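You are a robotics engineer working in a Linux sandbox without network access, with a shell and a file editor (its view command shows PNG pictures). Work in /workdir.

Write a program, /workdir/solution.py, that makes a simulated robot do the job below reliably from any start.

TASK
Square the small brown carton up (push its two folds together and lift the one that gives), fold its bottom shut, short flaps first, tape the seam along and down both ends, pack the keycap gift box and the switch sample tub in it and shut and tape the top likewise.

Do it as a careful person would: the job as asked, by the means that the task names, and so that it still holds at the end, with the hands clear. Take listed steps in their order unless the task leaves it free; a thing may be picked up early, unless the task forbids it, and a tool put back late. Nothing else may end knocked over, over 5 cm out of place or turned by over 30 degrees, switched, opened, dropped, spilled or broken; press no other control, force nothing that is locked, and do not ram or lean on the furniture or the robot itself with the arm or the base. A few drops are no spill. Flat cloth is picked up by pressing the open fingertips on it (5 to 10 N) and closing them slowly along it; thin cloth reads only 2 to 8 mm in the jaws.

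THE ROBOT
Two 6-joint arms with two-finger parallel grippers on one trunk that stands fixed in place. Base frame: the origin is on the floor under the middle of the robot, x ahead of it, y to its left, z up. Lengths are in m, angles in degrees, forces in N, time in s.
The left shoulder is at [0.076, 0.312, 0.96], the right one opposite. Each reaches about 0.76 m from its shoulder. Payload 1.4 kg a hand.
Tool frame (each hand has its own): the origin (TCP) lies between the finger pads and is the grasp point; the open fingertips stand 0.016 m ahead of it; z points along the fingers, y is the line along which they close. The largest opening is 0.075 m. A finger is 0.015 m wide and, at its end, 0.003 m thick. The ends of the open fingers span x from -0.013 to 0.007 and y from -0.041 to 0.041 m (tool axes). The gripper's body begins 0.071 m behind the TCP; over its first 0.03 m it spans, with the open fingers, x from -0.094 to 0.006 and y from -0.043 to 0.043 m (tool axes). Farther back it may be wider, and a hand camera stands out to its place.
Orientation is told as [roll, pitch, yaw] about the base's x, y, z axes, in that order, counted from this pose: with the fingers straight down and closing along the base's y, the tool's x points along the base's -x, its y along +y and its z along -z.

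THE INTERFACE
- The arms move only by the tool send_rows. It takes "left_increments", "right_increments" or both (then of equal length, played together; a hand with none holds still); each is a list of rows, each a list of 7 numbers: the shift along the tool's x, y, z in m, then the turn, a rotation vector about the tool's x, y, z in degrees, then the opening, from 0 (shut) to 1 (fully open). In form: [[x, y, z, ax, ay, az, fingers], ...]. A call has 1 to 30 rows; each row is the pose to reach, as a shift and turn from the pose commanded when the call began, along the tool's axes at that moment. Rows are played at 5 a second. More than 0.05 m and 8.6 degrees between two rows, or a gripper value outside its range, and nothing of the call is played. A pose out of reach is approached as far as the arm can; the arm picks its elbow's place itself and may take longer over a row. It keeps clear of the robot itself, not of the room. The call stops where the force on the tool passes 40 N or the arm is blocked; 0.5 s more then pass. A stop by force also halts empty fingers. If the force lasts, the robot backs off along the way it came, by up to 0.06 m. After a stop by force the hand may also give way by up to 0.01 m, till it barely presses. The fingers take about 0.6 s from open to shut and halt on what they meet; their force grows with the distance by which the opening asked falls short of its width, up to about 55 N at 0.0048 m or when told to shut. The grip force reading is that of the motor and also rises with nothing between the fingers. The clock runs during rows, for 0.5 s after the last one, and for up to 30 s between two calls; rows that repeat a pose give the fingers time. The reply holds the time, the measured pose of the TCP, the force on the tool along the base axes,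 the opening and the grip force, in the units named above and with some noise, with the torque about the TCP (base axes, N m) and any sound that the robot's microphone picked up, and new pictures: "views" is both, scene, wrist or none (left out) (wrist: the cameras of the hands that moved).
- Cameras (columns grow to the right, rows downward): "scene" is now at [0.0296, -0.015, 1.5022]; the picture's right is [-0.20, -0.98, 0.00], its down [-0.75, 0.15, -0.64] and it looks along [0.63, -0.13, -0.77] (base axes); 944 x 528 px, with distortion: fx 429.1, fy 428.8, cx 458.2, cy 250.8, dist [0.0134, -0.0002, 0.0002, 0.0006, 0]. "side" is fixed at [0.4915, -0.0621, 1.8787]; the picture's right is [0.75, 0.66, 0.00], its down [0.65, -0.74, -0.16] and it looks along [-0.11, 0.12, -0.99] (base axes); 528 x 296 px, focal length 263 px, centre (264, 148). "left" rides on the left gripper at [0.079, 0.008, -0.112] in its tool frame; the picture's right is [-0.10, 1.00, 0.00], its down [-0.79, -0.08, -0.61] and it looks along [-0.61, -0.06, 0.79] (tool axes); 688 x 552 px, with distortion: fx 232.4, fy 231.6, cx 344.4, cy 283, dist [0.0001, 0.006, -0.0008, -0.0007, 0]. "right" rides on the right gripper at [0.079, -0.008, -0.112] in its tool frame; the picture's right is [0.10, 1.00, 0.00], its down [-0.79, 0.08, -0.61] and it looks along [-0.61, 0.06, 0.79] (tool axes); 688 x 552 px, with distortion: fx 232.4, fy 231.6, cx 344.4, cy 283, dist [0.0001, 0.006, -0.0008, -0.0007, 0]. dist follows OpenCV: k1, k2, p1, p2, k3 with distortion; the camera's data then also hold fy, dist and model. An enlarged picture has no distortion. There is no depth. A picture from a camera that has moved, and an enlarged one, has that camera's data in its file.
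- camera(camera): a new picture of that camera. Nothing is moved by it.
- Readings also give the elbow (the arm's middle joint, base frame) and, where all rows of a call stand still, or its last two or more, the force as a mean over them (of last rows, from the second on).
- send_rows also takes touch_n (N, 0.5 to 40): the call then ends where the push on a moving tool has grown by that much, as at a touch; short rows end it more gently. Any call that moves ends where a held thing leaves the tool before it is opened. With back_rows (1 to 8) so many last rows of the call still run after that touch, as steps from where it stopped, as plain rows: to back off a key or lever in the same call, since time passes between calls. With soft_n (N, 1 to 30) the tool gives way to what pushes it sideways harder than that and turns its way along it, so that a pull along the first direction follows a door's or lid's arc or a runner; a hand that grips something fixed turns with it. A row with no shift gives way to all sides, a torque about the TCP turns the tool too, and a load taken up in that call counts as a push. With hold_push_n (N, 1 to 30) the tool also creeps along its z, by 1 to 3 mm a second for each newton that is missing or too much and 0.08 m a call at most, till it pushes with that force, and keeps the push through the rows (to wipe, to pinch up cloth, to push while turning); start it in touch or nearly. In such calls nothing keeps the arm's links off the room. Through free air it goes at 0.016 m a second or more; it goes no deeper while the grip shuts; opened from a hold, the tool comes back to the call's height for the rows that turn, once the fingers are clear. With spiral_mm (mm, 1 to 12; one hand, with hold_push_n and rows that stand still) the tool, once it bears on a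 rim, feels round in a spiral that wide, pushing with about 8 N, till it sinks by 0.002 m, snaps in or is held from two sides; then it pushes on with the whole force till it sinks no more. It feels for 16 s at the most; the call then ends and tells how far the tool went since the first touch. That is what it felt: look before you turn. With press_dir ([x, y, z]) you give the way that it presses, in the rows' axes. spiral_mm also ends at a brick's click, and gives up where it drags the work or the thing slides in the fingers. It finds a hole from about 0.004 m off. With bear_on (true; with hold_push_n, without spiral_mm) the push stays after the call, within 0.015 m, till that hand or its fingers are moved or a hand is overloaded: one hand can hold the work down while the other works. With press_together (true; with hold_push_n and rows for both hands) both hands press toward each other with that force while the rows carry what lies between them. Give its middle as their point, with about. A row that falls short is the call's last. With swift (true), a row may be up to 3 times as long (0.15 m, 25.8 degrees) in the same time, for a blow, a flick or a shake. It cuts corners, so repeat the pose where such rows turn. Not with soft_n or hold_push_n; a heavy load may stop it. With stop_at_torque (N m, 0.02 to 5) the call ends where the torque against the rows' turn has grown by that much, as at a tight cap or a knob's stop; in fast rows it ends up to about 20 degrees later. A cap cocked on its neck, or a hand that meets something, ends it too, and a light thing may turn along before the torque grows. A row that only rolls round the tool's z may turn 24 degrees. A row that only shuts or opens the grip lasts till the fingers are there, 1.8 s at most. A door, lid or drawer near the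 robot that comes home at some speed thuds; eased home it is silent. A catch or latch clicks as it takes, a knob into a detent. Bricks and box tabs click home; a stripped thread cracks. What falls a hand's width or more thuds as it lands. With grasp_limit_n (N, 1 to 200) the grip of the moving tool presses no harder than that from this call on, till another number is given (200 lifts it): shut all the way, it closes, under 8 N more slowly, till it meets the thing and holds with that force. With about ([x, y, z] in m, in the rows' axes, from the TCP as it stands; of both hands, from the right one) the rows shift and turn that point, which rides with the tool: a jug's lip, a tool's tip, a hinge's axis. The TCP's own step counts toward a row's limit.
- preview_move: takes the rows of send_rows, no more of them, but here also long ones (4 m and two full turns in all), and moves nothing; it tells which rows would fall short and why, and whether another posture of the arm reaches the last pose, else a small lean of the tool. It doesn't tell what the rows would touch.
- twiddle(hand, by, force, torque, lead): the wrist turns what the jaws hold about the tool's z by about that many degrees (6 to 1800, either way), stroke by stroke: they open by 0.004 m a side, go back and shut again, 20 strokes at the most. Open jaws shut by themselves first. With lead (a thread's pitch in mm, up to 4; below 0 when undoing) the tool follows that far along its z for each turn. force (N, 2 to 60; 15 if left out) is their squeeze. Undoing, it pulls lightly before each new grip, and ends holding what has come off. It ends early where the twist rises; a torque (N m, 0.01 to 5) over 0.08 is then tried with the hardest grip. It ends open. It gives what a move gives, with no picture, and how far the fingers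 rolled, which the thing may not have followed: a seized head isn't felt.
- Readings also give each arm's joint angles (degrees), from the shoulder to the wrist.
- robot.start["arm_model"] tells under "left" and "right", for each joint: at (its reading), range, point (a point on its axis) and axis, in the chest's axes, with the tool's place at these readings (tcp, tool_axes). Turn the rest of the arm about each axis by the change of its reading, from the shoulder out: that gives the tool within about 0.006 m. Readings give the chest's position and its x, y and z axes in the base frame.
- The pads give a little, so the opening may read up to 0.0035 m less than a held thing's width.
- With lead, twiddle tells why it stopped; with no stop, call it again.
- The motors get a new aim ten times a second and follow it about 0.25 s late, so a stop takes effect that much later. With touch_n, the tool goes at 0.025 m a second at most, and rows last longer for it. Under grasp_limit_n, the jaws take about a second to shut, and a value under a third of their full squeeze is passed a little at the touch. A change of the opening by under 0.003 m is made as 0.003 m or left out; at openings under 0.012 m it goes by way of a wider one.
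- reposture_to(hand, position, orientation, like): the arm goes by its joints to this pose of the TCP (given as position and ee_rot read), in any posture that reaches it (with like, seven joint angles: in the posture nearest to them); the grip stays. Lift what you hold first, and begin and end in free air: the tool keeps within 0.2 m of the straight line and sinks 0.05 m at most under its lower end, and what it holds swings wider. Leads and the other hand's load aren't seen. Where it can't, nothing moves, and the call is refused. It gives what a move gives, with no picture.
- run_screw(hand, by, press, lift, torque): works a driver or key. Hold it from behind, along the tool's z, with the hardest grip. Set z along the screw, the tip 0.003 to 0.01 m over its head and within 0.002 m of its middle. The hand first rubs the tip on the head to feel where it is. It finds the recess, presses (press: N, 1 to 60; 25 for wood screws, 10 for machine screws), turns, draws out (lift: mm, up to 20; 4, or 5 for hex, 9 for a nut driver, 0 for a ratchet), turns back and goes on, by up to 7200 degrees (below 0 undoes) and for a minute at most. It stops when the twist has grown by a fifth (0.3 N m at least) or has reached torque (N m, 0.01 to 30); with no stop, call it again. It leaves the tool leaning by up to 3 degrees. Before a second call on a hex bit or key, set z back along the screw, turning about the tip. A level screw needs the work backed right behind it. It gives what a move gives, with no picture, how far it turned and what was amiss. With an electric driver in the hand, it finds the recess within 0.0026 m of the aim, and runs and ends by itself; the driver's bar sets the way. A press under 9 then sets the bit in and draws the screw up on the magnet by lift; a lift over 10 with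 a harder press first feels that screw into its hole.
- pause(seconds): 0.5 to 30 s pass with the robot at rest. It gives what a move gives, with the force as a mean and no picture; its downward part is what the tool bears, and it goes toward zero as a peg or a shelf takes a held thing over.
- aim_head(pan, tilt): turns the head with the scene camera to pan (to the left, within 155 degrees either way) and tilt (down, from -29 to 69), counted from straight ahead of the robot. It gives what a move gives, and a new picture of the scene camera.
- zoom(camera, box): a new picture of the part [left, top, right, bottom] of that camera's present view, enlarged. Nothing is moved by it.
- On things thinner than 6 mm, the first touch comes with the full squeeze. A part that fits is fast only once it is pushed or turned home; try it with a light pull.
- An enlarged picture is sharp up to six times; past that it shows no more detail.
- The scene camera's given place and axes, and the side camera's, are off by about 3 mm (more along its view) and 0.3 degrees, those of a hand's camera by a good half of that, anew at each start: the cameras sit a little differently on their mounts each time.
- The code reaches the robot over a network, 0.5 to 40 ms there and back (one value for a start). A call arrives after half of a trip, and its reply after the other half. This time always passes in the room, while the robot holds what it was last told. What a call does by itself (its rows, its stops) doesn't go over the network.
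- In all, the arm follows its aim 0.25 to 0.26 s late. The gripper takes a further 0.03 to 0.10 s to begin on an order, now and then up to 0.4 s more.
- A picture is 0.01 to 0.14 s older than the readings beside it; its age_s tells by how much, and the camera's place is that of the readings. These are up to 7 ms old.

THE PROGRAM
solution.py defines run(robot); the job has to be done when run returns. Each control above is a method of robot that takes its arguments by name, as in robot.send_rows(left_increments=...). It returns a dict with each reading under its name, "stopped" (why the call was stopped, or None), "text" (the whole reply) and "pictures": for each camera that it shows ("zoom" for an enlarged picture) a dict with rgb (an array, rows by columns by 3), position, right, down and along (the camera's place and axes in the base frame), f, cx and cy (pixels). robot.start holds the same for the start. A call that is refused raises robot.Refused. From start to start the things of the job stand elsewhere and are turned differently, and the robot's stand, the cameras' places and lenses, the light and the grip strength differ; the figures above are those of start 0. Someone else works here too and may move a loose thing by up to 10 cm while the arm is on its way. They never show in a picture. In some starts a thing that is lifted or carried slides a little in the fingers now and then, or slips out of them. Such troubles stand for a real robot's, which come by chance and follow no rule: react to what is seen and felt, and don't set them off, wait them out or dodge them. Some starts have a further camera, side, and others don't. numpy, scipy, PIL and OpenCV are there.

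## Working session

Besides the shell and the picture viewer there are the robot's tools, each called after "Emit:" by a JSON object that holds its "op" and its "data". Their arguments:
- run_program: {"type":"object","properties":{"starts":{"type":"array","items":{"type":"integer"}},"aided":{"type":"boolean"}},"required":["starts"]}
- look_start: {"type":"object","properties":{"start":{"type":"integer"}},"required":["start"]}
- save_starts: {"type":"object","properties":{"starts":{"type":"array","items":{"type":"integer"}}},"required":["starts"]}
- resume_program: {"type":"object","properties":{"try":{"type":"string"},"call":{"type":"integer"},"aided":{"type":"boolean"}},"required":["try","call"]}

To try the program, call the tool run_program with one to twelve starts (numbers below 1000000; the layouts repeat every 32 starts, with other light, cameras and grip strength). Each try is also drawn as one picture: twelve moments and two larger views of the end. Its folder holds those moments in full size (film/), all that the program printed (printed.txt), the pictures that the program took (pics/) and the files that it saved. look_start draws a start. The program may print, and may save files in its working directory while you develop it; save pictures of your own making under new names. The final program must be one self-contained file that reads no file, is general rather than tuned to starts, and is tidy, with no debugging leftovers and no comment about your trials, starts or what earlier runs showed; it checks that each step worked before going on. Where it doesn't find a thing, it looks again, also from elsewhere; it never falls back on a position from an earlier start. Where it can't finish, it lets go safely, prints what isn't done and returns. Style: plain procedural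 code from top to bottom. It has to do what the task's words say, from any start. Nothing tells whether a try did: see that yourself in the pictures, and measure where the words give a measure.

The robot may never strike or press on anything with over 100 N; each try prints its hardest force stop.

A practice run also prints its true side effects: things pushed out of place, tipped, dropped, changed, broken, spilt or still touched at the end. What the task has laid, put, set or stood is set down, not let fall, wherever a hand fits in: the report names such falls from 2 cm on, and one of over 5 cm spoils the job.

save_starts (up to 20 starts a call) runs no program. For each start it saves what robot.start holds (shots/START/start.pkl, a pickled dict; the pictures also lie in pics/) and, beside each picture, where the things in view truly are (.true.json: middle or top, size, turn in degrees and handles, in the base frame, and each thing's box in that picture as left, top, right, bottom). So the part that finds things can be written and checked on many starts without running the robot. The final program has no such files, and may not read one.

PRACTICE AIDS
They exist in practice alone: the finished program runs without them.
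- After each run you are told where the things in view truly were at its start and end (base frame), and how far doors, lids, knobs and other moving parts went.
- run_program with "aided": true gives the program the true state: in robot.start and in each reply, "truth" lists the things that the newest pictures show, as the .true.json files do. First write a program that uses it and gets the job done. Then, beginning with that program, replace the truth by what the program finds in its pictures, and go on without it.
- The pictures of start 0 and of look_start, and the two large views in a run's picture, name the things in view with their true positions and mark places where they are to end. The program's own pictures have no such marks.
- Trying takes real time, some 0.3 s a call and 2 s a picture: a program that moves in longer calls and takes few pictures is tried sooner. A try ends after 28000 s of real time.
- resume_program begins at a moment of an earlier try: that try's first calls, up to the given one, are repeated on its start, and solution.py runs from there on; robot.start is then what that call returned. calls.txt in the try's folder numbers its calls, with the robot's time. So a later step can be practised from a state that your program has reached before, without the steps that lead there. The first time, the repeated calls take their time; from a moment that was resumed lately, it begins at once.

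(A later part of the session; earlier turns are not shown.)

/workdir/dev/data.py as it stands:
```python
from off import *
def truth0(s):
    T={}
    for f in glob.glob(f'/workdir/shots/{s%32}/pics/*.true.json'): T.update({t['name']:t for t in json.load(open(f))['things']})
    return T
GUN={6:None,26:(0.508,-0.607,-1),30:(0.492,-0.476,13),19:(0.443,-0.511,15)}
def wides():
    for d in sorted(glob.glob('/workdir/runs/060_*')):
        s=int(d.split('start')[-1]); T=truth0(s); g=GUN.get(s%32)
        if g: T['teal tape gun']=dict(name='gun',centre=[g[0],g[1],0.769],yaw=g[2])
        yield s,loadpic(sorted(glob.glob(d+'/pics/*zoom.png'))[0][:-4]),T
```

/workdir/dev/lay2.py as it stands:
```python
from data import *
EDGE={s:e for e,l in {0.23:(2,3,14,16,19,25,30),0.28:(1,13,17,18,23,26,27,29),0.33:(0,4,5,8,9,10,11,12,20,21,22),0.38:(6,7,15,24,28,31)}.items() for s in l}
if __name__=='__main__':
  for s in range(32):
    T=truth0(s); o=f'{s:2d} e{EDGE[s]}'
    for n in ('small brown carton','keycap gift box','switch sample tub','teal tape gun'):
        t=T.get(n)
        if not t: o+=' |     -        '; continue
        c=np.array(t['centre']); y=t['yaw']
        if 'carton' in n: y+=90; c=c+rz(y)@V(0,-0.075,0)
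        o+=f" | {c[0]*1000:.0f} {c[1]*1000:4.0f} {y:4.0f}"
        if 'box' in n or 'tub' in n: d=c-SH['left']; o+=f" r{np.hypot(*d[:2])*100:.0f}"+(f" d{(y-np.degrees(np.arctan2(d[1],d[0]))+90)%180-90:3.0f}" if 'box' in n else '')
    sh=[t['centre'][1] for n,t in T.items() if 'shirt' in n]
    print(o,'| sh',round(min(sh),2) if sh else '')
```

```bash
cd /workdir; cat src/c_steps.py
```

```text
# ---------------------------------------------------------------- looking round

ITEMS = ('gift box', 'tub')


def survey():
    """Finds the table's edge and the four things, and learns from the flat carton how far off each arm is."""
    park(*HANDS)
    S.head = call('aim_head', pan=-10, tilt=58)['pictures']['scene']
    before = scene_picture(vec(0.42, -0.17, TABLE), 0.62)
    S.edge = table_edge(before)
    flat = dict(shear=2, lying=True, sealed=False, far=0, left=0, near=0, right=0)
    searches = {'carton': (SimpleNamespace(x=0.45, y=-0.17, yaw=0, **flat), (0.17, 0.25), 36),
                'gift box': (SimpleNamespace(x=0.48, y=0.12, yaw=0), (0.25, 0.28), 88),
                'tub': (SimpleNamespace(x=0.48, y=0.12, yaw=0), (0.25, 0.28), 0),
                'gun': (SimpleNamespace(x=0.53, y=-0.5, yaw=5), (0.18, 0.2), 32)}
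    picture = studied(before)
    S.things = {name: fit(picture, name, *search) for name, search in searches.items()}
    for name, thing in S.things.items():
        if not plain_to_see(name, thing):
            find(name)
    views = {hand: [] for hand in HANDS}
    for hand in HANDS:
        for pose in viewpoints(hand):
            travel(hand, pose)
            views[hand].append(wrist_picture(hand))
        park(hand)
    carton = S.things['carton']
    check(apart(carton, find('carton')) < 0.005, 'the carton has been moved')
    for hand in HANDS:
        S.error[hand] = np.zeros(14)
        check(solve_error(hand, views[hand], before) > 0.35, f"the {hand} camera's pictures do not match the scene camera's")


def work_place():
    """Where the carton stands while its short flaps are folded and while it is packed."""
    far = np.interp(S.edge, [0.28, 0.38], [0, 1])
    return dict(x=np.clip(0.41, S.edge + 0.08, S.edge + 0.175), y=-0.02 + 0.05 * far, yaw=10 + 10 * far)


def taping_place():
    """The seam runs aslant there, so that the tape gun passes between the leaflet stands, the robot and the left arm."""
    far = np.interp(S.edge, [0.235, 0.335], [0, 1])
    return dict(x=np.clip(0.44, S.edge + 0.095, S.edge + 0.178), y=-0.16 + 0.05 * far, yaw=38 + 14 * far)


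def clearance(hand, pose, but=()):
    arm = balls(hand, pose, laden=False)
    return min(gap_to_block(arm, *block) for block in blocks(but))


def shut_on(hand, what, force, least, most):
    set_jaws(hand, 0, grasp_limit_n=force)
    S.least[hand] = least
    check(least < jaws(hand) < most, f'the {hand} hand has no hold of {what}')


def holds(hand):
    return S.held[hand] is not None and jaws(hand) > S.least[hand]


def take_along(hand, name, points):
    """Notes that the hand now carries a thing, given by balls round it."""
    p, R, _ = aim_of(hand)
    S.held[hand], S.load[hand] = name, [(*(R.T @ (ball[:3] - p)), ball[3]) for ball in points]


def release(hand, opening):
    S.held[hand], S.load[hand] = None, []
    set_jaws(hand, opening)


def lower(hand, most):
    """Lowers the hand till what it holds stands firm, which shows in the hand staying behind."""
    start, lags = aim_of(hand), []
    for drop in np.arange(0.005, most, 0.005):
        move({hand: [shifted(start, -drop * UP)]})
        lags.append(tool(hand)[0][2] - aim_of(hand)[0][2])
        if len(lags) > 1 and lags[-1] - lags[-2] > 0.002 and lags[-1] > 0.005:
            move({hand: [shifted(start, (lags[-1] - drop - 0.001) * UP)]})
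            return
    raise Trouble('nothing bears what is being set down')


def corners_of(name):
    middle, yaw, half = block_of(name)
    return [np.r_[middle + rz(yaw) @ (half * (2 * np.array(signs) - 1)), 0] for signs in np.ndindex(2, 2, 2)]


# ---------------------------------------------------------------- the gift box and the tub

def item_grip(name, thing, turn, lean=0, tilt=0):
    R = rz(thing.yaw + turn) @ ry(lean) @ rx(tilt) @ FINGERS_DOWN
    return at(thing, TABLE + SIZE[name][2] - 0.012 + 0.035 * abs(sin(tilt))), R, 1


def best_grip(name, thing, leans, tilts):
    """The most upright grip from above that the left hand can reach: its worth, turn, lean and tilt."""
    options = [(turn, lean, tilt) for turn in range(0, 360, 15 if name == 'tub' else 180) for lean in leans for tilt in tilts]
    worth = []
    for option in options:
        grip = item_grip(name, thing, *option)
        poses = grip, raised('left', grip, 0.06)
        spare = margin('left', *poses)
        room = min(clearance('left', pose, but=[name]) for pose in poses) if spare > 3 else 0
        worth.append(min(spare, 12) - 0.2 * abs(option[1]) - 0.6 * abs(option[2]) - 100 * (room < 0.004))
    return max(worth), *options[np.argmax(worth)]


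def pick_up(name, leans, tilts):
    """Takes an item with the left hand, after a last look from just above it; gives the lean of the grip."""
    for _ in range(4):
        thing = S.things[name]
        worth, *style = best_grip(name, thing, leans, tilts)
        check(worth > -50, f'the {name} is out of reach')
        travel('left', raised('left', item_grip(name, thing, *style), 0.06))
        seen = sighting(name, 'left') or find(name)
        S.things[name] = changed(seen, yaw=thing.yaw + wrap(seen.yaw - thing.yaw, 180))
        if apart(seen, thing) < 0.01 and abs(S.things[name].yaw - thing.yaw) < 6:
            break
    else:
        raise Trouble(f'the {name} does not stay in its place')
    grip = item_grip(name, S.things[name], *style)
    travel('left', raised('left', grip, 0.045))
    move({'left': [grip]}, step=0.015)
    shut_on('left', f'the {name}', 10, 0.045, 0.058)
    take_along('left', name, corners_of(name))
    S.taken_at = shifted(grip, opening=0)
    move({'left': [raised('left', S.taken_at, 0.055)]}, step=0.015)
    check(holds('left'), f'the {name} has slipped out')
    return style[1]


def put_down(name, place):
    travel('left', raised('left', place, 0.055), but=[name])
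    move({'left': [shifted(place, 0.012 * UP)]}, step=0.015)
    move({'left': [place]}, step=0.005)
    release('left', 1)
    move({'left': [raised('left', shifted(place, opening=1), 0.06)]})


def squaring_place():
    return dict(x=max(0.43, S.edge + 0.09), y=max(-0.16, S.things['gun'].y + 0.31), yaw=0)


def right_side(name):
    return min(corner[1] for corner in corners_of(name))


def handy(name):
    return right_side(name) > max(0.205, squaring_place()['y'] + 0.33) and best_grip(name, S.things[name], (0,), (0,))[0] > 8


def set_aside(name):
    """Moves an item to the best place that the hand can reach in the way that it has taken it."""
    find(name)
    lean = pick_up(name, range(-55, 11, 5), (0,) if name == 'tub' else range(-24, 25, 6))
    neighbours = [block_of(neighbour) for neighbour in S.things if neighbour != name]
    spots = [SimpleNamespace(x=x, y=y, yaw=0) for y in np.arange(0.265, 0.05, -0.025)
             for x in np.arange(S.edge + SIZE[name][0] / 2, min(0.565, S.edge + 0.25), 0.005)]

    def worth(spot):
        body = np.array([(spot.x + k * (SIZE[name][0] - 0.05) / 2, spot.y, TABLE + 0.02, 0.027) for k in (-1, 0, 1)])
        gap = min(0.035, *(gap_to_block(body, *block) for block in neighbours))
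        return 10 * gap - 2 * (gap < 0.008) + (spot.y > 0.23) - abs(spot.x - max(0.34, S.edge + 0.06) - 0.12 * (name == 'tub')) + spot.y

    spot = next((spot for spot in sorted(spots, key=worth, reverse=True) if best_grip(name, spot, (lean,), (0,))[0] > -50), None)
    check(spot, f'there is no place for the {name}')
    put_down(name, shifted(item_grip(name, spot, *best_grip(name, spot, (lean,), (0,))[1:]), opening=0))
    S.things[name] = spot
    S.things[name] = sighting(name, 'left') or find(name)
    check(apart(S.things[name], spot) < 0.03, f'the {name} is not where it was set down')


def make_room():
    """Sets the gift box and the tub aside, where they are out of the way and easy to take."""
    for name in 2 * sorted(ITEMS, key=lambda name: -S.things[name].y):
        S.things[name] = sighting(name) or S.things[name]
        if not handy(name):
            set_aside(name)
            stand_by('left')
    check(min(map(right_side, ITEMS)) > 0.18, "an item is still in the carton's way")


# ---------------------------------------------------------------- squaring the carton up

def slide_to(carton, goal):
    """Two fingertips on top of the flat or shut carton slide it over the table; it trails them a little."""
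    top, spread = (TABLE + 0.012, vec(0, 0.12, 0)) if carton.lying else (hinge(carton, 'far')[0][2] + 0.002, vec(0.04, 0.08, 0))
    over = 1.05 if carton.lying else 1.2

    def on_top(hand, k, up=0, force=0):
        Y = rz(carton.yaw + k * (goal.yaw - carton.yaw))
        tip = (1 - k) * at(carton, top + up) + k * at(goal, top + up) + SIDE[hand] * Y @ spread
        out = heading(bearing(tip - shoulder(hand)))
        R = leaned(hand, tip, axes(0.3 * (out - SIDE[hand] * Y[:, 1]) - UP, -out), 14)
        return fingertips(hand, tip - 0.005 * R[:, 0], R, -force * UP)

    for hand in HANDS:
        travel(hand, on_top(hand, 0, 0.03))
    check_unmoved('carton')
    move({hand: [on_top(hand, 0, 0, 4)] for hand in HANDS}, step=0.006)
    move({hand: [on_top(hand, k, 0, 4) for k in np.linspace(0, over, 12)] for hand in HANDS}, step=0.008, turn=3)
    move({hand: [on_top(hand, over, 0.04)] for hand in HANDS}, step=0.01)
    S.things['carton'] = goal
    stand_by(*HANDS)


def fold_line(carton):
    """Of a lying carton: the middle of its left lower crease, and the way along its lower wall."""
    right = -heading(carton.yaw + 90)
    return at(carton, TABLE) - (0.11 + 0.075 * cos(carton.shear)) * right, right


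def rising_fold(crease, right, shear):
    """Where the right fold is when the walls have opened so far."""
    return crease + (0.22 + 0.15 * cos(shear)) * right + (BOARD + 0.15 * sin(shear)) * UP


def anchor(crease, yaw, shear, push=0, press=0):
    """The shut left fingertips on the table, as a stop for the left fold."""
    right = -heading(yaw + 90)
    R = leaned('left', crease, rpy(-np.interp(shear, [70, 105], [33, 52]), 0, yaw))
    return fingertips('left', crease - 0.007 * right, R, push * right - press * UP)


def crack_open(carton, push, height):
    """The left fingers stand against the left fold; the right ones push the right fold toward it and lift it."""
    crease, right = fold_line(carton)
    start = crease + 0.39 * right

    def stop(force):
        return anchor(crease, carton.yaw, 0, 0.9 * force, 8 + 0.4 * force)

    def pusher(tip, force=0 * UP):
        return fingertips('right', tip, leaned('right', tip, rpy(16, 0, carton.yaw)), force)

    def lifter(shear, force, back=0):
        return pusher(rising_fold(felt, right, shear) + back * right, -force * right)

    travel('left', anchor(crease + 0.05 * UP, carton.yaw, 0))
    travel('right', pusher(start + 0.05 * UP))
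    check_unmoved('carton')
    move({'left': [anchor(crease + 0.015 * UP, carton.yaw, 0)], 'right': [pusher(start + 0.015 * UP)]})
    move({'left': [anchor(crease - 0.003 * UP, carton.yaw, 0), stop(0)], 'right': [pusher(start), pusher(start, -1.5 * UP)]}, step=0.005)
    # The right fingertips feel where the table is, and where the fold is once the carton lies against the left ones.
    level = (tip_of('right')[2] - TABLE) * UP
    move({'left': [stop(4)], 'right': [pusher(crease + 0.356 * right + level + 0.003 * UP)]}, step=0.005)
    felt = crease + level + ((tip_of('right') - crease) @ right - 0.371) * right
    move({'left': [stop(0), stop(0), stop(4), stop(6), stop(push), stop(push), stop(8), stop(8)],
          'right': [lifter(0, 0, 0.01), lifter(height, 0, 0.008), lifter(height, 4), lifter(5.4, 7), lifter(5.4, push), lifter(13, push),
                    lifter(24, 8), lifter(30, 8)]}, step=0.005)
    S.things['carton'] = sighting('carton', turn=4, shear=(2, 45)) or carton
    check(S.things['carton'].shear > 10, 'the fold did not give')
    move({'right': [lifter(shear, np.interp(shear, [30, 55], [8, 4])) for shear in range(33, 58, 3)]
          + [lifter(shear, 2, np.interp(shear, [10, 30], [0.03, 0])) for shear in range(52, 7, -4)]})
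    move({'left': [anchor(crease + 0.04 * UP - 0.008 * right, carton.yaw, 0)], 'right': [shifted(aim_of('right'), 0.06 * UP + 0.02 * right)]})
    S.things['carton'] = changed(S.things['carton'], shear=16)


def fork(crease, yaw, shear, up=None, back=0, press=None):
    """The open right jaws astride the right fold."""
    right = -heading(yaw + 90)
    up = np.interp(shear, [17, 40, 60, 95, 112], [0.002, 0.006, 0.006, 0.001, 0]) if up is None else up
    press = np.interp(shear, [95, 110, 130], [0, 4, 3]) if press is None else press
    push = np.interp(shear, [15, 45, 70, 110, 130], [7, 6, 2, 1.5, 0]) * (back == 0)
    wall = max(shear, 75)
    lower = rising_fold(crease, right, shear) + BOARD * UP + (0.003 * sin(wall) + back) * right
    lower -= (0.075 * sin(15) - up) * (UP + right * cos(wall) / sin(wall))
    tip = lower - 0.0375 * (cos(15) * right - sin(15) * UP)
    R = leaned('right', tip, rz(yaw) @ rx(15) @ ry(-np.interp(shear, [15, 80], [3, 20])) @ FINGERS_DOWN)
    return fingertips('right', tip, R, -push * right - press * UP, 1)


def open_out(carton, hold):
    """Raises the right fold and bends the walls past square, so that they spring back to it."""
    crease, right = fold_line(carton)
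    shears, pushed = np.arange(carton.shear, 110, 2.4), crease - 0.003 * right
    ready = fork(crease, carton.yaw, carton.shear, back=0.015)
    travel('left', anchor(crease + 0.04 * UP - 0.008 * right, carton.yaw, carton.shear))
    travel('right', shifted(ready, 0.05 * UP))
    move({'left': [anchor(crease + up * UP, carton.yaw, carton.shear, 0, press) for up, press in ((0.01, 0), (-0.003, 0), (0, 6))],
          'right': [shifted(ready, 0.01 * UP), ready, ready]}, step=0.008)
    ways = {'left': [anchor(crease, carton.yaw, shear, np.interp(shear, [15, 45, 70], [6, 5, 2]), np.interp(shear, [45, 80], [10, 4]))
                     for shear in shears],
            'right': [fork(pushed, carton.yaw, shear) for shear in shears]}
    move({hand: ways[hand][:1] for hand in HANDS}, step=0.004)
    send(ways)
    move({'left': [anchor(crease - 0.035 * right + 0.025 * UP, carton.yaw, 110), anchor(crease - 0.15 * right + 0.11 * UP, carton.yaw, 70)]})
    send({'right': [fork(pushed, carton.yaw, shear) for shear in range(112, 141, 2)]})
    call('pause', seconds=hold)
    send({'right': [fork(pushed, carton.yaw, shear, np.interp(shear, [90, 115], [0.008, 0])) for shear in range(138, 70, -3)]})
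    move({'right': [shifted(aim_of('right'), 0.05 * UP + 0.02 * right)]})
    x, y, _ = crease + 0.11 * right
    S.things['carton'] = changed(carton, x=x, y=y, shear=88)


def square_up():
    carton = find('carton', shear=(2, 100))
    if carton.shear < 10:
        place = changed(carton, **squaring_place())
        if apart(carton, place) > 0.025 or abs(carton.yaw) > 6:
            slide_to(carton, place)
            carton = find('carton')
        crack_open(carton, 18 + 2 * S.tries, (1.1, 1.6, 0.7, 1.3)[S.tries])
        carton = find('carton', shear=(2, 60))
        check(carton.shear > 10, 'the carton fell flat again')
    if carton.shear < 87:
        open_out(carton, 6 + 8 * S.tries)
    stand_by(*HANDS)
    check(abs(find('carton', shear=(2, 110)).shear - 90) < 4.5, 'the carton is not square')


# ---------------------------------------------------------------- moving the carton by a long flap

def on_flap(crease, M, slant, opening=0):
    """The left jaws, slanting, on a long flap; M has the flap's normal as x and the way from its crease to its edge as z."""
    z = -M @ vec(0, sin(slant), cos(slant))
    return crease + M @ vec(0, 0.0003 * slant, 0.04), axes(z, np.cross(M[:, 0], z)), opening


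def stand_up():
    """Takes the lying carton by its upper flap and stands it with that end up."""
    if S.tries and not recognise(*(changed(S.things['carton'], lying=lying) for lying in (True, False))).lying:
        return
    make_room()
    carton = find('carton', far=(-20, 20))
    goal = changed(carton, **work_place(), lying=False, far=0, near=0)
    start, end = hinge(carton, 'far')[0], hinge(goal, 'far')[0]

    def plan(slant, bend):
        M = rz(carton.yaw) @ ry(bend - 90)
        grip = on_flap(start + 0.001 * UP, M, slant, 0.2)
        astride = shifted(grip, min(0, 0.024 - FLAP * sin(bend)) * M[:, 0], opening=1)
        swing = []
        for k in np.linspace(0, 1, 9):
            M = rz(carton.yaw + k * (goal.yaw - carton.yaw)) @ ry((1 - k) * (bend - 90))
            lowest = min((M @ vec(x, 0, z))[2] for x in (0, -0.15) for z in (TABLE - end[2], FLAP))
            x, y, _ = start + k * (end - start)
            swing.append(on_flap(vec(x, y, TABLE + 0.05 - lowest), M, slant))
        return [shifted(astride, 0.018 * UP, 0.075), shifted(astride, back=0.055), astride, grip, *swing,
                *(on_flap(end + up * UP, rz(goal.yaw) @ ry(angle), slant) for up, angle in ((0.035, 0), (0, 18)))]

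    def worth(style):
        poses = plan(*style)
        room = min(clearance('left', pose, but=S.things) for pose in poses[:5])
        return min(12, margin('left', *poses)) + 1000 * min(room, 0.02) - 0.05 * style[0] - 0.15 * style[1]

    poses = plan(*max(itertools.product(range(30, 51, 5), range(10, 40, 4)), key=worth))
    stand_by('right')
    travel('left', poses[0])
    check_unmoved('carton')
    move({'left': poses[1:3]}, step=0.02)
    send({'left': [shifted(poses[2], k * (poses[3][0] - poses[2][0]), opening=1 - 0.85 * k) for k in np.linspace(0.2, 1, 5)]})
    shut_on('left', 'the flap', 20, 0.001, 0.025)
    take_along('left', 'carton', corners_of('carton'))
    move({'left': poses[4:-1]}, step=0.02)
    check(holds('left'), 'the flap has slipped out')
    S.things['carton'] = goal
    lower('left', 0.06)
    # The carton's weight has bent the flap inward, where it would be in the short flaps' way.
    p, R, _ = aim_of('left')
    bent, free = ((end + Q @ (p - end), Q @ R, 0) for Q in (turn_by(angle * heading(goal.yaw + 90)) for angle in (18, 3)))
    move({'left': [bent]}, turn=4)
    release('left', 0.5)
    move({'left': [shifted(free, opening=0.8), shifted(free, back=0.075, opening=0.8)]})
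    stand_by('left')


def drag_to(place):
    """Takes the standing carton by a long flap and brings it to another place."""
    carton = find('carton', far=(-20, 20), near=(-20, 20))
    if apart(carton, SimpleNamespace(**place)) < 0.02 and abs(carton.yaw - place['yaw']) < 6:
        return
    stages = [changed(carton, **{key: getattr(carton, key) + k * (place[key] - getattr(carton, key)) for key in place})
              for k in np.linspace(0, 1, 5)]
    lift = (0.002 if carton.sealed else 0.012) * UP

    def plan(flap, slant):
        grips = [on_flap(hinge(stage, flap)[0] - 0.001 * UP, rz(stage.yaw), slant) for stage in stages]
        return [shifted(grips[0], back=0.075, opening=0.8), shifted(grips[0], opening=0.8), *(shifted(grip, lift) for grip in grips),
                grips[-1], shifted(grips[-1], back=0.09, opening=0.8)]

    options = [(flap, slant) for flap in ('far', 'near') for slant in (25, 30, 35, 40, 45)]
    poses = plan(*max(options, key=lambda o: min(10, margin('left', *plan(*o))) - 0.1 * o[1]))
    stand_by('right')
    travel('left', poses[0])
    check_unmoved('carton')
    move({'left': poses[1:2]}, step=0.02)
    shut_on('left', 'the flap', 25, 0.001, 0.008)
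    take_along('left', 'carton', corners_of('carton'))
    move({'left': poses[2:-1]}, step=0.012, turn=4)
    S.things['carton'] = stages[-1]
    release('left', 0.8)
    move({'left': poses[-1:]}, step=0.025)
    stand_by('left')
    carton = find('carton', far=(-20, 20), near=(-20, 20))
    check(apart(carton, stages[-1]) < 0.025 and abs(carton.yaw - place['yaw']) < 8, 'the carton did not come along')


def turn_for_taping():
    drag_to(taping_place())


# ---------------------------------------------------------------- folding the flaps

def on_fold(hand, carton, style, angle, radius, out=0, force=0):
    """Shut fingertips on the outside of a flap that stands at this angle."""
    flap, offset, leans, sides, turn = style
    crease, inward = hinge(carton, flap)
    along, normal = np.cross(UP, inward), sin(angle) * UP - cos(angle) * inward
    lean, side = (np.tan(np.radians(np.interp(angle, [0, 90, 150], values))) for values in (leans, sides))
    tip = crease + offset * along + radius * (sin(angle) * inward + cos(angle) * UP) + out * normal
    R = leaned(hand, tip, axes(lean * inward + side * along - UP, rz(turn) @ -inward), 14)
    tip += (0.002 + 0.01 * abs(R[:, 0] @ normal) + 0.002 * abs(R[:, 1] @ normal)) * normal + 0.003 * R[:, 0]
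    return fingertips(hand, tip, R, -force * normal)


def fold_pair(carton, styles, top, hold, radius, force):
    """Both hands fold two facing flaps at once, so that the pushes cancel, and let them spring back."""
    rest, first = max(30, top - 90), min(getattr(carton, style[0]) for style in styles.values())
    lead = dict.fromkeys(HANDS, 0)

    def pose(hand, angle, out=0, push=0):
        fold = on_fold(hand, carton, styles[hand], angle, np.interp(angle, [30, 90], [radius + 0.005, radius]), out, push)
        return shifted(fold, lead[hand] * np.interp(angle, [70, 110], [1, 0]) * (push > 0) * hinge(carton, styles[hand][0])[1])

    def push_through(angles):
        move({hand: [pose(hand, angle, push=force * np.interp(angle, [first, first + 20], [0, 1])) for angle in angles] for hand in HANDS})

    for hand in HANDS:
        travel(hand, on_fold(hand, carton, styles[hand], first, 0.1 if first < 30 else 0.055, 0.035))
    check_unmoved('carton')
    move({hand: [on_fold(hand, carton, styles[hand], first, 0.06, 0.025), pose(hand, first, 0.01)] for hand in HANDS}, step=0.02)
    angle = first
    while angle < 68:
        push_through([angle + 5, angle + 10])
        angle += 10
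        # A hand that stays behind would slide down its flap, so it is given a lead.
        for hand in HANDS:
            p, R, _ = pose(hand, angle)
            miss = (p + 0.016 * R[:, 2] - tip_of(hand)) @ hinge(carton, styles[hand][0])[1]
            lead[hand] = np.clip(lead[hand] + miss, -0.01, 0.025)
    push_through(np.arange(top, angle, -6)[::-1])
    if hold:
        call('pause', seconds=hold)
    move({hand: [pose(hand, top + k * (rest - top), 0.015 * k) for k in np.linspace(0, 1, 10)]
          + [on_fold(hand, carton, styles[hand], rest, 0.065, 0.045)] for hand in HANDS})


def break_crease(carton, flap):
    """Bends a flap in with the jaws; a push against its fresh crease would shove the carton away or shear it."""
    hand, slants, offset = ('right', (36, 40), 0.015) if flap in HANDS else ('left', range(20, 50, 5), 0)
    (crease, inward), first = hinge(carton, flap), getattr(carton, flap)
    way = 1 if flap in ('near', 'right') else -1

    def plan(slant):
        grips = [on_flap(crease + offset * heading(carton.yaw) - 0.001 * UP, rz(bearing(way * inward)) @ ry(way * angle), slant)
                 for angle in (*np.linspace(first, 44, 8), 44, 34, 27, 20)]
        return [shifted(grips[0], back=0.075, opening=0.6), shifted(grips[0], opening=0.6), shifted(grips[0], opening=0.15),
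                *grips, *(shifted(grips[-1], back=back, opening=0.45) for back in (0, 0, 0.09))]

    poses = plan(max(slants, key=lambda slant: min(10, margin(hand, *plan(slant))) - 0.1 * slant))
    travel(hand, poses[0])
    check_unmoved('carton')
    move({hand: poses[1:3]}, step=0.02)
    shut_on(hand, 'the flap', 25, 0.001, 0.008)
    move({hand: poses[3:-3]})
    move({hand: poses[-3:]}, step=0.025)
    S.things['carton'] = changed(carton, **{flap: 20})
    stand_by(hand)


def broken_in(flaps, **spans):
    """The carton as it is seen once these flaps lean inward."""
    spans.update(dict.fromkeys(flaps, (-20, 110)))
    carton = find('carton', **spans)
    for flap in flaps:
        if getattr(carton, flap) < 12:
            break_crease(carton, flap)
            carton = find('carton', **spans)
            check(getattr(carton, flap) > 12, f'the {flap} flap did not bend')
    return carton


def fold_short_flaps():
    """Folds the short flaps so far past flat that they stay down."""
    drag_to(work_place())
    carton = find('carton', left=(-20, 110), right=(-20, 110)) if S.things['carton'].sealed else broken_in(HANDS, shear=(74, 104))
    fold_pair(carton, {hand: (hand, 0, (34, 32, 17), (0, 0, 0), 0) for hand in HANDS}, min(158, 152 + 3 * S.tries), 10, 0.05, 3.5)
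    S.things['carton'] = changed(carton, left=92, right=92, shear=90)
    stand_by(*HANDS)
    carton = find('carton', left=(-20, 110), right=(-20, 110))
    check(min(carton.left, carton.right) > 84, 'a short flap stands up again')


def astride_seam(carton, opening, up=0, force=0):
    """The open left fingertips, one on each long flap."""
    R = rpy(0, -35, carton.yaw - 90)
    tip = at(carton, hinge(carton, 'far')[0][2] + 0.004 + up) + 0.07 * heading(carton.yaw + 90)
    return fingertips('left', tip - 0.007 * R[:, 0], R, -force * UP, opening)


def beside_seam(carton, up=0, force=0):
    """The shut left fingertips on the far long flap, leaning out of the tape gun's way."""
    Y = rz(carton.yaw)
    z = unit(Y @ vec(-1.6, -1, -1))
    R = axes(z, np.cross(Y[:, 0], z))
    return fingertips('left', at(carton, hinge(carton, 'far')[0][2] + 0.002 + up) + Y @ vec(0.058, 0.07, 0), R, -force * UP)


def fold_long_flaps():
    """Folds the long flaps in so far that they stay half shut; gives the carton as it is then seen."""
    carton = broken_in(('near', 'far'))
    if min(carton.far, carton.near) < 33:
        styles = {'left': ('far', -0.015, (15, 12, 0), (40, 30, 0), 90), 'right': ('near', -0.015, (18, 14, 0), (0, 0, 0), -90)}
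        fold_pair(carton, styles, 88, 0, 0.048, 5.5)
        S.things['carton'] = changed(carton, far=42, near=42)
        stand_by(*HANDS)
        carton = find('carton', far=(-20, 95), near=(-20, 95))
        check(min(carton.far, carton.near) > 33, 'a long flap did not fold')
    return carton


def hold_shut(carton):
    """Presses the long flaps down with the left hand, and leaves it there."""
    travel('left', astride_seam(carton, 1, 0.065))
    check_unmoved('carton')
    move({'left': [astride_seam(carton, 1, 0, 9), astride_seam(carton, 0.5, 0, 9)]}, step=0.006)
    move({'left': [astride_seam(carton, 0.5, -0.004, 16)]}, step=0.005)
    S.things['carton'] = changed(carton, far=85, near=85)
    check(tip_of('left')[2] < hinge(carton, 'far')[0][2] + 0.014, 'the long flaps do not shut')
    S.things['carton'] = changed(sighting('carton', turn=8) or carton, far=90, near=90)
    check(apart(S.things['carton'], carton) < 0.012, 'the carton has slid away under the fingers')
```

```bash
cd /workdir; cat src/a_base.py; cat dev/b.py
```

```text
"""Squares a flat carton up, tapes its bottom, packs two things in it and tapes its top.

Lengths are in m, angles in degrees, forces in N. All places are those that the scene camera
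sees; each arm is first calibrated against that camera. A pose is (position, axes, opening).
"""
import itertools
from types import SimpleNamespace

import cv2
import numpy as np
from scipy.spatial.transform import Rotation

HANDS = ('left', 'right')
SIDE = {'left': 1, 'right': -1}
UP = np.array([0., 0., 1.])
FINGERS_DOWN = np.diag([-1., 1., -1.])
TABLE = 0.74                    # height of the table top
FREE_DEPTH = 0.345              # from the table's edge to the leaflet stands

# The carton: half spacings of its walls, their height, the flaps' length, the board's thickness.
HALF_LENGTH, HALF_WIDTH, HEIGHT, FLAP, BOARD = 0.1118, 0.0768, 0.101, 0.075, 0.0035
SIZE = {'gift box': (0.11, 0.052, 0.036), 'tub': (0.053, 0.053, 0.042), 'gun': (0.307, 0.125, 0.058)}

# The arms: joint ranges and joint stiffness (N m per degree).
LOW = np.array([-148., -88, 2, -88, 2, -118])
HIGH = np.array([173., 118, 175, 88, 178, 118])
STIFFNESS = np.array([4.5, 4, 4, 0.18, 0.19, 0.18])

S = SimpleNamespace()           # what is known of the robot and the table


class Trouble(Exception):
    """A step did not do what it should."""


def check(good, complaint):
    if not good:
        raise Trouble(complaint)


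# ---------------------------------------------------------------- geometry

def vec(*values):
    return np.array(values, float)


def unit(v):
    return v / np.linalg.norm(v)


def sin(a):
    return np.sin(np.radians(a))


def cos(a):
    return np.cos(np.radians(a))


def rx(a):
    c, s = cos(a), sin(a)
    return np.array([[1, 0, 0], [0, c, -s], [0, s, c]])


def ry(a):
    c, s = cos(a), sin(a)
    return np.array([[c, 0, s], [0, 1, 0], [-s, 0, c]])


def rz(a):
    c, s = cos(a), sin(a)
    return np.array([[c, -s, 0], [s, c, 0], [0, 0, 1]])


def turn_by(rotvec):
    return Rotation.from_rotvec(rotvec, degrees=True).as_matrix()


def turn_of(R):
    return Rotation.from_matrix(R).as_rotvec(degrees=True)


def rpy(roll, pitch, yaw):
    return rz(yaw) @ ry(pitch) @ rx(roll) @ FINGERS_DOWN


def heading(a):
    return vec(cos(a), sin(a), 0)


def bearing(v):
    return np.degrees(np.arctan2(v[1], v[0]))


def wrap(a, period=360):
    return (a + period / 2) % period - period / 2


def axes(z, x):
    """Axes with this z, and with x as near to the given one as may be."""
    z = unit(z)
    x = unit(x - z * (x @ z))
    return np.column_stack([x, np.cross(z, x), z])


def at(thing, z):
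    return vec(thing.x, thing.y, z)


def changed(thing, **values):
    return SimpleNamespace(**{**vars(thing), **values})


# ---------------------------------------------------------------- the arms

def shoulder(hand):
    return vec(0.06, 0.3 * SIDE[hand], 0.96)


def drawn_pose(hand, q):
    """The tool's pose at these joint angles, for an arm that is just as drawn."""
    s = -SIDE[hand]
    upper, fore, pitch = 90 - q[1], 103.76 - q[1] - q[2], q[1] + q[2] + q[3] - 90
    wrist = vec(0.02 + 0.264 * cos(upper) + 0.2522 * cos(fore) + 0.074 * cos(pitch), 0,
                0.264 * sin(upper) + 0.2522 * sin(fore) - 0.074 * sin(pitch))
    B = rz(s * q[0]) @ ry(pitch) @ rz(s * (90 - q[4]))
    R = axes(B[:, 0], B @ vec(0, sin(s * q[5]), -cos(s * q[5])))
    return shoulder(hand) + rz(s * q[0]) @ wrist + R @ vec(0.044, 0, 0.1664), R


def drawn_angles(hand, p, R):
    """The inverse of drawn_pose; a pose too far off gives an elbow angle below its range."""
    s = -SIDE[hand]
    wrist = p - R @ vec(0.044, 0, 0.1664) - shoulder(hand)
    Q = rz(bearing(wrist)).T @ R
    side = np.degrees(np.arcsin(np.clip(Q[1, 2], -1, 1)))
    pitch = wrap(bearing((Q[0, 2], -Q[2, 2])) - 65) + 65
    a, b = np.hypot(*wrist[:2]) - 0.074 * cos(pitch) - 0.02, wrist[2] + 0.074 * sin(pitch)
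    d = np.clip(np.hypot(a, b), 0.02, 0.516)
    q1 = 90 - bearing((a, b)) - np.degrees(np.arccos((0.264**2 + d * d - 0.2522**2) / (0.528 * d)))
    q2 = 193.76 - np.degrees(np.arccos((0.264**2 + 0.2522**2 - d * d) / (0.528 * 0.2522)))
    q2 -= 1000 * max(0, np.hypot(a, b) - d)
    x = (ry(pitch) @ rz(side)).T @ Q[:, 0]
    return vec(s * bearing(wrist), q1, q2, pitch - q1 - q2 + 90, 90 - s * side, s * bearing((-x[2], x[1])))


def pose_at(hand, q):
    """The tool's true pose at these joint readings."""
    p, R = drawn_pose(hand, q + S.error[hand][:6])
    return p + S.error[hand][6:9], R


def angles(hand, pose):
    """The joint readings at which the tool truly has this pose."""
    return drawn_angles(hand, pose[0] - S.error[hand][6:9], pose[1]) - S.error[hand][:6]


def margin(hand, *poses):
    """Least angle that the poses leave to a joint's end or to the stretched elbow."""
    q = np.array([angles(hand, pose) for pose in poses])
    return min((q - LOW).min(), (HIGH - q).min(), q[:, 2].min() - 20)


def jacobian(hand, q):
    """Shift (m) and turn (degrees) of the tool for one degree of each joint."""
    p, R = pose_at(hand, q)
    near = [pose_at(hand, q + 0.01 * step) for step in np.eye(6)]
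    return 100 * np.column_stack([np.r_[p1 - p, turn_of(R1 @ R.T)] for p1, R1 in near])


def loaded(hand, pose, *loads):
    """What to command so that the soft arm stands at the pose while it exerts (force, point) loads."""
    q = angles(hand, pose)
    wrench = sum(np.r_[np.degrees(force), np.cross(point - pose[0], force)] for force, point in loads)
    return (*pose_at(hand, q + jacobian(hand, q).T @ wrench / STIFFNESS), pose[2])


def fingertips(hand, tip, R, force=np.zeros(3), opening=0):
    """The pose that has the fingertips at tip, pushing with this force."""
    return loaded(hand, (tip - 0.016 * R[:, 2], R, opening), (force, tip))


def leaned(hand, tip, R, spare=12):
    """R, leant away from the shoulder by as little as brings the fingertips well within reach."""
    axis = unit(np.cross(tip - shoulder(hand), UP))

    def reaches(lean):
        Q = turn_by(lean * axis) @ R
        q = angles(hand, (tip - 0.016 * Q[:, 2], Q))
        return q[2] > 20 + spare and q[3] < HIGH[3] - spare / 2

    if reaches(0):
        return R
    least, most = 0, 60
    for _ in range(9):
        lean = (least + most) / 2
        least, most = (least, lean) if reaches(lean) else (lean, most)
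    return turn_by(most * axis) @ R


def shifted(pose, by=0, back=0, opening=None):
    """The pose moved by a vector and drawn back along the fingers."""
    return pose[0] + by - back * pose[1][:, 2], pose[1], pose[2] if opening is None else opening


def raised(hand, pose, by):
    """The pose so much higher, leant as far as is needed to reach it."""
    p, R, opening = pose
    return p + by * UP, leaned(hand, p + by * UP + 0.016 * R[:, 2], R, 8), opening


def reading(hand):
    return np.array(S.reply[hand + '_position']), rpy(*S.reply[hand + '_ee_rot'])


def tool(hand):
    return pose_at(hand, drawn_angles(hand, *reading(hand)))


def tip_of(hand):
    p, R = tool(hand)
    return p + 0.016 * R[:, 2]


def jaws(hand):
    return S.reply[hand + '_opening']


# ---------------------------------------------------------------- moving

def call(control, **arguments):
    try:
        reply = getattr(S.robot, control)(**arguments)
    except S.robot.Refused as refusal:
        raise Trouble(f'{control} was refused: {refusal}')
    if 'left_position' in reply:
        S.reply = reply
    S.heard += str(reply.get('heard'))
    return reply


def aim_of(hand):
    """The pose last commanded."""
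    return (*pose_at(hand, drawn_angles(hand, *S.sent[hand])), S.opening[hand])


def send(rows, **options):
    """Plays rows of poses, as many for each hand."""
    for hand in rows:
        check(margin(hand, *rows[hand]) > -1, f'the {hand} hand cannot reach')
    for first in range(0, len(next(iter(rows.values()))), 30):
        increments, ends = {}, {}
        for hand in rows:
            p0, R0 = S.sent[hand]
            poses = [(*drawn_pose(hand, angles(hand, pose)), pose[2]) for pose in rows[hand][first:first + 30]]
            increments[hand + '_increments'] = [np.r_[R0.T @ (p - p0), turn_of(R0.T @ R), np.clip(opening, 0, 1)].tolist() for p, R, opening in poses]
            ends[hand] = poses[-1]
        reply = call('send_rows', **increments, **options)
        for hand, (p, R, opening) in ends.items():
            S.sent[hand], S.opening[hand] = (p, R), opening
        if reply['stopped']:
            S.sent = {hand: reading(hand) for hand in HANDS}
            raise Trouble(f"a move was stopped ({reply['stopped']})")
        for hand in rows:
            if hand + ' hand out of reach' in reply['text']:
                (p, R), goal = reading(hand), S.sent[hand][0]
                near = np.linalg.norm(p - goal) < 0.015
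                S.sent[hand] = goal if near else p, R
                check(near, f'the {hand} hand fell short')


def move(ways, step=0.03, turn=7, **options):
    """Moves one hand or both, in step, along straight lines through their lists of poses."""
    rows = {hand: [] for hand in ways}
    for goals in zip(*ways.values()):
        legs = [((rows[hand] or [aim_of(hand)])[-1], goal) for hand, goal in zip(ways, goals)]
        count = 1 + int(max(max(np.linalg.norm(b[0] - a[0]) / step,
                                np.linalg.norm(turn_of(b[1] @ a[1].T)) / turn) for a, b in legs))
        for hand, (a, b) in zip(ways, legs):
            rows[hand] += [(a[0] + k * (b[0] - a[0]), turn_by(k * turn_of(b[1] @ a[1].T)) @ a[1],
                            a[2] + k * (b[2] - a[2])) for k in np.arange(1, count + 1) / count]
    send(rows, **options)


def set_jaws(hand, opening, **options):
    send({hand: [shifted(aim_of(hand), opening=opening)]}, **options)


def balls(hand, pose, laden=True):
    """Balls (x, y, z, radius) that stand for the hand, what it holds and the arm."""
    p, R, opening = pose
    half = 0.0375 * opening
    own = [(-0.044, 0, -0.125, 0.036), (0.085, 0, -0.118, 0.02), (0.055, 0, -0.125, 0.01), (0.025, 0, -0.132, 0.01)]
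    for s in (-1, 1):
        own += [(-0.003, s * (half + 0.0015), 0.014, 0.002)] + [(x, s * 0.035, -0.086, 0.018) for x in (-0.008, -0.044, -0.08)]
        own += [(x, s * min(0.043, half + 0.003 + 0.02 * k), 0.016 - 0.087 * k, 0)
                for k in (0.3, 0.6, 1) for x in (0.006, -0.013 - 0.081 * k)]
    own = np.array(own + (S.load[hand] if laden else []))
    q = angles(hand, pose)
    fore, pitch = 103.76 - q[1] - q[2], q[1] + q[2] + q[3] - 90
    elbow = vec(0.02 + 0.264 * sin(q[1]), 0, 0.264 * cos(q[1]))
    wrist = elbow + 0.2522 * vec(cos(fore), 0, sin(fore))
    bend = elbow + 0.06 * vec(cos(fore + 76), 0, sin(fore + 76))
    arm = [(*(wrist + ry(pitch) @ vec(0.074, 0, z)), 0.041) for z in (0, 0.05)] + [(*elbow, 0.055)]
    arm += [(*(bend + k * (wrist - bend)), 0.043) for k in np.linspace(0, 1, 7)]
    arm = np.array(arm + [(*(k * elbow), 0.042) for k in (0.5, 0.67, 0.83)])
    return np.vstack([np.c_[p + own[:, :3] @ R.T, own[:, 3]],
                      np.c_[shoulder(hand) + arm[:, :3] @ rz(-SIDE[hand] * q[0]).T, arm[:, 3]]])


def gap_between(a, b):
    return (np.linalg.norm(a[:, None, :3] - b[None, :, :3], axis=2) - a[:, None, 3] - b[None, :, 3]).min()


def gap_to_block(a, middle, yaw, half):
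    d = abs((a[:, :3] - middle) @ rz(yaw)) - half
    return (np.linalg.norm(np.maximum(d, 0), axis=1) + np.minimum(d.max(axis=1), 0) - a[:, 3]).min()


def block_of(name):
    """A block (middle, yaw, half size) round one of the things on the table."""
    thing = S.things[name]
    if name != 'carton':
        return at(thing, TABLE + SIZE[name][2] / 2), thing.yaw, np.array(SIZE[name]) / 2
    corners = np.vstack(carton_faces(thing)) @ rz(thing.yaw)
    return rz(thing.yaw) @ (corners.max(axis=0) + corners.min(axis=0)) / 2, thing.yaw, np.ptp(corners, axis=0) / 2


def blocks(but=()):
    """The table, the leaflet stands, the robot's plate and post, and the loose things."""
    low = max([S.edge + FREE_DEPTH] + [thing.x + 0.045 for thing in S.things.values()])
    steps = ((S.edge, 0.66, TABLE), (low, TABLE, 0.8), (low + 0.025, 0.8, 0.87), (S.edge + 0.395, 0.87, 0.965), (S.edge + 0.38, 0.965, 1.005))
    fixed = [(vec(x + 0.5, 0, (foot + top) / 2), 0, vec(0.5, 2, (top - foot) / 2)) for x, foot, top in steps]
    fixed += [(vec(0, 0, 0.85), 0, vec(0.155, 0.41, 0.043)), (vec(-0.042, 0, 1.3), 0, vec(0.027, 0.027, 0.4))]
    return fixed + [block_of(name) for name in S.things if name not in but]


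def other(hand):
    return HANDS[hand == 'left']


def travel(hand, goal, but=()):
    """Takes the hand to the goal by its joints, clear of the room and of the other arm."""
    check(margin(hand, goal) > 0, f'the {hand} hand cannot reach')
    start, obstacles, other_arm = aim_of(hand), blocks(but), balls(other(hand), aim_of(other(hand)))
    ends = [angles(hand, start), angles(hand, goal)]

    def clearance(pose):
        a = balls(hand, (*pose[:2], max(start[2], goal[2])))
        return min(gap_between(a, other_arm) - 0.02, *(gap_to_block(a, *block) for block in obstacles))

    tight = [(pose[0], clearance(pose) - 0.003) for pose in (start, goal)]

    def free(q0, q1):
        poses = (pose_at(hand, q) for q in np.linspace(q0, q1, int(abs(q1 - q0).max() / 4) + 2)[1:])
        return all(clearance(pose) > min(0.03, *(gap + 0.15 * np.linalg.norm(pose[0] - p) for p, gap in tight))
                   and margin(hand, pose) > -1 for pose in poses)

    way = ends if free(*ends) else None
    trees, chance = [[ends[0]], [ends[1]]], np.random.default_rng(0)
    for i in range(400):
        if way is not None:
            break
        k = i % 2
        q = ends[k] + (0.3 + 0.01 * i) * (vec(0, -18, 4, 0, 0, 0) + chance.normal(size=6) * vec(10, 12, 15, 15, 12, 8))
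        q = np.clip(q, np.maximum(LOW + 6, [-90, -90, 26, -90, 0, -180]), HIGH - 6)
        if free(ends[k], q):
            trees[k].append(q)
            way = next(([ends[k], q, far, ends[1 - k]][::1 - 2 * k] for far in trees[1 - k][:8] if free(q, far)), None)
    check(way is not None, f'there is no free way for the {hand} hand')
    rows = []
    for q0, q1 in zip(way, way[1:]):
        pace = max(np.linalg.norm((jacobian(hand, q) @ (q1 - q0) / vec(*[0.04] * 3, *[7.5] * 3)).reshape(2, 3), axis=1).max()
                   for q in np.linspace(q0, q1, 5))
        rows += [pose_at(hand, q) for q in np.linspace(q0, q1, int(pace) + 2)[1:]]
    send({hand: [(*pose, np.interp(i, [-1, min(2, len(rows) - 1)], [start[2], goal[2]])) for i, pose in enumerate(rows)]})
    if not S.load[hand] and np.linalg.norm(tool(hand)[0] - goal[0]) > 0.009:
        S.sent[hand] = reading(hand)
        move({hand: [goal]}, step=0.01)


def park(*hands):
    """Takes the hands out of the scene camera's way."""
    for hand in hands:
        goal = vec(0.17, 0.58 * SIDE[hand], 1.03), rpy(0, -10, 65 * SIDE[hand]), S.opening[hand]
        if np.linalg.norm(aim_of(hand)[0] - goal[0]) > 0.03:
            travel(hand, goal)


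def aside(hand):
    return SIDE[hand] * aim_of(hand)[0][1] > 0.39 and aim_of(hand)[0][2] > 1


def stand_by(*hands):
    """Takes the hands up and aside, clear of the carton."""
    for hand in hands:
        if not aside(hand):
            travel(hand, (vec(0.3, 0.42 * SIDE[hand], 1.02), rpy(0, -12, 15 * SIDE[hand]), S.opening[hand]))
"""b.py [final] [FIRST=..] [LAST=..] [TRIES=1] [from RUN CALL] [extra.py]  -> solution.py"""
import sys,glob,pickle,base64,os
def rundir(n):
    d=sorted(glob.glob('/workdir/runs/*')); n=str(n).split('_')
    return [x for x in d if int(os.path.basename(x).split('_')[0])==int(n[0]) and (len(n)==1 or x.endswith('start'+n[1]))][0]
def source(): return '\n\n'.join(open(f).read() for f in sorted(glob.glob('/workdir/src/*.py')))
if __name__=='__main__':
    a=sys.argv[1:]; s=source()
    if 'final' not in a:
        s+=open('/workdir/dev/shim.py').read()
        for i,x in enumerate(a):
            if '=' in x: s+=x+'\n'
            if x.endswith('.py'): s+=open('/workdir/dev/'+x).read()
            if x=='from':
                n=int(a[i+2]); s+=f"RESUME=({n},{base64.b64encode(pickle.load(open(rundir(a[i+1])+'/log.pkl','rb'))[1][n])!r})\n"
    compile(s,'solution.py','exec'); open('/workdir/solution.py','w').write(s)
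```

```bash
cd /workdir/dev; cat kin.py | head -120
```

```text
"""kin.py START...: kinematic run of src with stubbed vision; prints the least margin / clearances for each step"""
import os,sys,time,traceback
from b import source
from data import truth0
from lay2 import EDGE
exec(compile(source(),'src','exec'))
NS=SimpleNamespace; R={}
CARTON={9:(.505,-.2,0),11:(.505,-.1,0),21:(.48,-.2,0)}
def layout(s):
    T=truth0(s); o={}; t=T.get('small brown carton')
    x,y,yaw=CARTON[s] if not t else (*(np.array(t['centre'])+rz(t['yaw']+90)@vec(0,-0.075,0))[:2],t['yaw']+90)
    o['carton']=NS(x=x,y=y,yaw=yaw,shear=2,lying=True,sealed=False,far=0,left=0,near=0,right=0)
    for n,l in (('gift box','keycap gift box'),('tub','switch sample tub'),('gun','teal tape gun')):
        t=T.get(l); o[n]=NS(x=t['centre'][0],y=t['centre'][1],yaw=t['yaw']) if t else NS(x=EDGE[s]+0.26,y=y-0.34,yaw=10)
    return o
def call(control,**k):
    if control=='send_rows':
        n=0
        for h in HANDS:
            rows=k.get(h+'_increments')
            if rows is None: continue
            a,A=np.zeros(3),np.eye(3); n=len(rows)
            for w in rows:
                b,B=np.array(w[:3]),turn_by(w[3:6]); assert np.linalg.norm(b-a)<0.05 and np.linalg.norm(turn_of(B@A.T))<8.6,'long row'; a,A=b,B
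        R['t']+=0.2*n+0.5
    R['t']+=k.get('seconds',0); S.heard+='rip snap'
    return {'stopped':None,'text':''}
_send=send
def send(rows,**k):
    for i in range(0,len(next(iter(rows.values())))):
        B={h:balls(h,rows[h][i] if h in rows else aim_of(h)) for h in HANDS}; who=[f.name for f in traceback.extract_stack() if f.filename=='src' and f.name not in('move','set_jaws')][-1]
        def note(key,v):
            if v<R['low'].get((key,who),9e9): R['low'][key,who]=v
        note('arms',gap_between(*B.values())*1000-20)
        for h in rows:
            note('reach'+h[0],margin(h,rows[h][i])-3); gs=[(gap_to_block(B[h],*b),j) for j,b in enumerate(blocks(S.things)) if j]; g,j=min(gs); note('room'+h[0]+str(j)+('' if g>0.008 else f"b{np.argmin([gap_to_block(B[h][i:i+1],*blocks(S.things)[j]) for i in range(len(B[h]))])}/{len(B[h])}"),g*1000-8)
            if who not in('pick_up','pack','release'):
                for n in S.things:
                    if n!='carton' and n!=S.held[h] and not(who in('set_aside','put_down') and np.hypot(*(at(S.things[n],0)-rows[h][i][0])[:2])<0.01) and not(n=='gun' and 'gun' in who): note(n[:3]+h[0],gap_to_block(B[h],*block_of(n))*1000-8)
    _send(rows,**k)
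reading=lambda h:S.sent[h]
jaws=lambda h:0.05
def shut_on(h,*a): set_jaws(h,0)
holds=lambda h:True
def sighting(name,hand=None,turn=0,**spans): return changed(S.things[name],in_view=1,**({'shear':30} if turn==4 else {}))
NOISE=int(os.environ.get('NOISE',0)); _sight=sighting
def sighting(name,hand=None,turn=0,**spans):
    t=_sight(name,hand,turn,**spans)
    if NOISE and name=='carton' and not hasattr(t,'seen%d'%R['i']) and 'check_unmoved' not in [f.name for f in traceback.extract_stack()] and R['i'] not in(2,):
        t=changed(t,x=t.x+G.normal()*0.005,y=t.y+G.normal()*0.005,yaw=t.yaw+G.normal()*2,**{'seen%d'%R['i']:1})
    return t
def recognise(*g): S.things['carton']=g[-1]; return g[-1]
def seam_is_taped(c): return True
_check=check
def check(g,c): _check(g or 'fingertips do not' in c,c)
def lower(hand,most): move({hand:[shifted(aim_of(hand),-0.03*UP)]})
for s in map(int,sys.argv[1:]) if sys.argv[1:] else range(32):
    S.things,S.edge,S.gun_home,S.heard,S.tries=layout(s),EDGE[s]+0.005,None,'',0; S.tape=None; S.error={h:np.zeros(14) for h in HANDS}; S.opening=dict.fromkeys(HANDS,1); S.held,S.load=dict.fromkeys(HANDS),{h:[] for h in HANDS}
    if NOISE:
        G=np.random.default_rng(NOISE*100+s); off=G.normal(size=2)*0.005; S.edge=EDGE[s]+off[0]+G.uniform(0.002,0.008)
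        for n,t in S.things.items(): S.things[n]=changed(t,x=t.x+off[0],y=t.y+off[1])
        S.error={h:np.r_[G.normal(size=6)*[.5,.7,.7,2.5,2.5,3.5],G.normal(size=3)*0.007,np.zeros(5)] for h in HANDS}
    S.sent={h:(vec(0.17,0.58*SIDE[h],1.03),rpy(0,-10,65*SIDE[h])) for h in HANDS}; R['t']=0; o=[]; t0=time.time()
    for i,(w,f) in enumerate(STEPS):
        if i==0: continue
        R['low']={}; R['i']=i
        if i>int(os.environ.get('LAST',99)): break
        try: f()
        except Exception as e: o.append(f'\n    {i} FAIL {e} '+str([f'{x.name}' for x in traceback.extract_tb(e.__traceback__) if x.filename=='src'])); break
        finally: o+=[f'{i}:{k[0]}@{k[1]}={v:.0f}' for k,v in R['low'].items() if v<(-6 if k[0]=='arms' else 0) and k[1]!='travel']
    print(s,EDGE[s],f"t{R['t']:.0f}",*o,*([f'{n[:3]} {S.things[n].x:.3f},{S.things[n].y:.3f}' for n in ITEMS if n in S.things]),flush=True)
```

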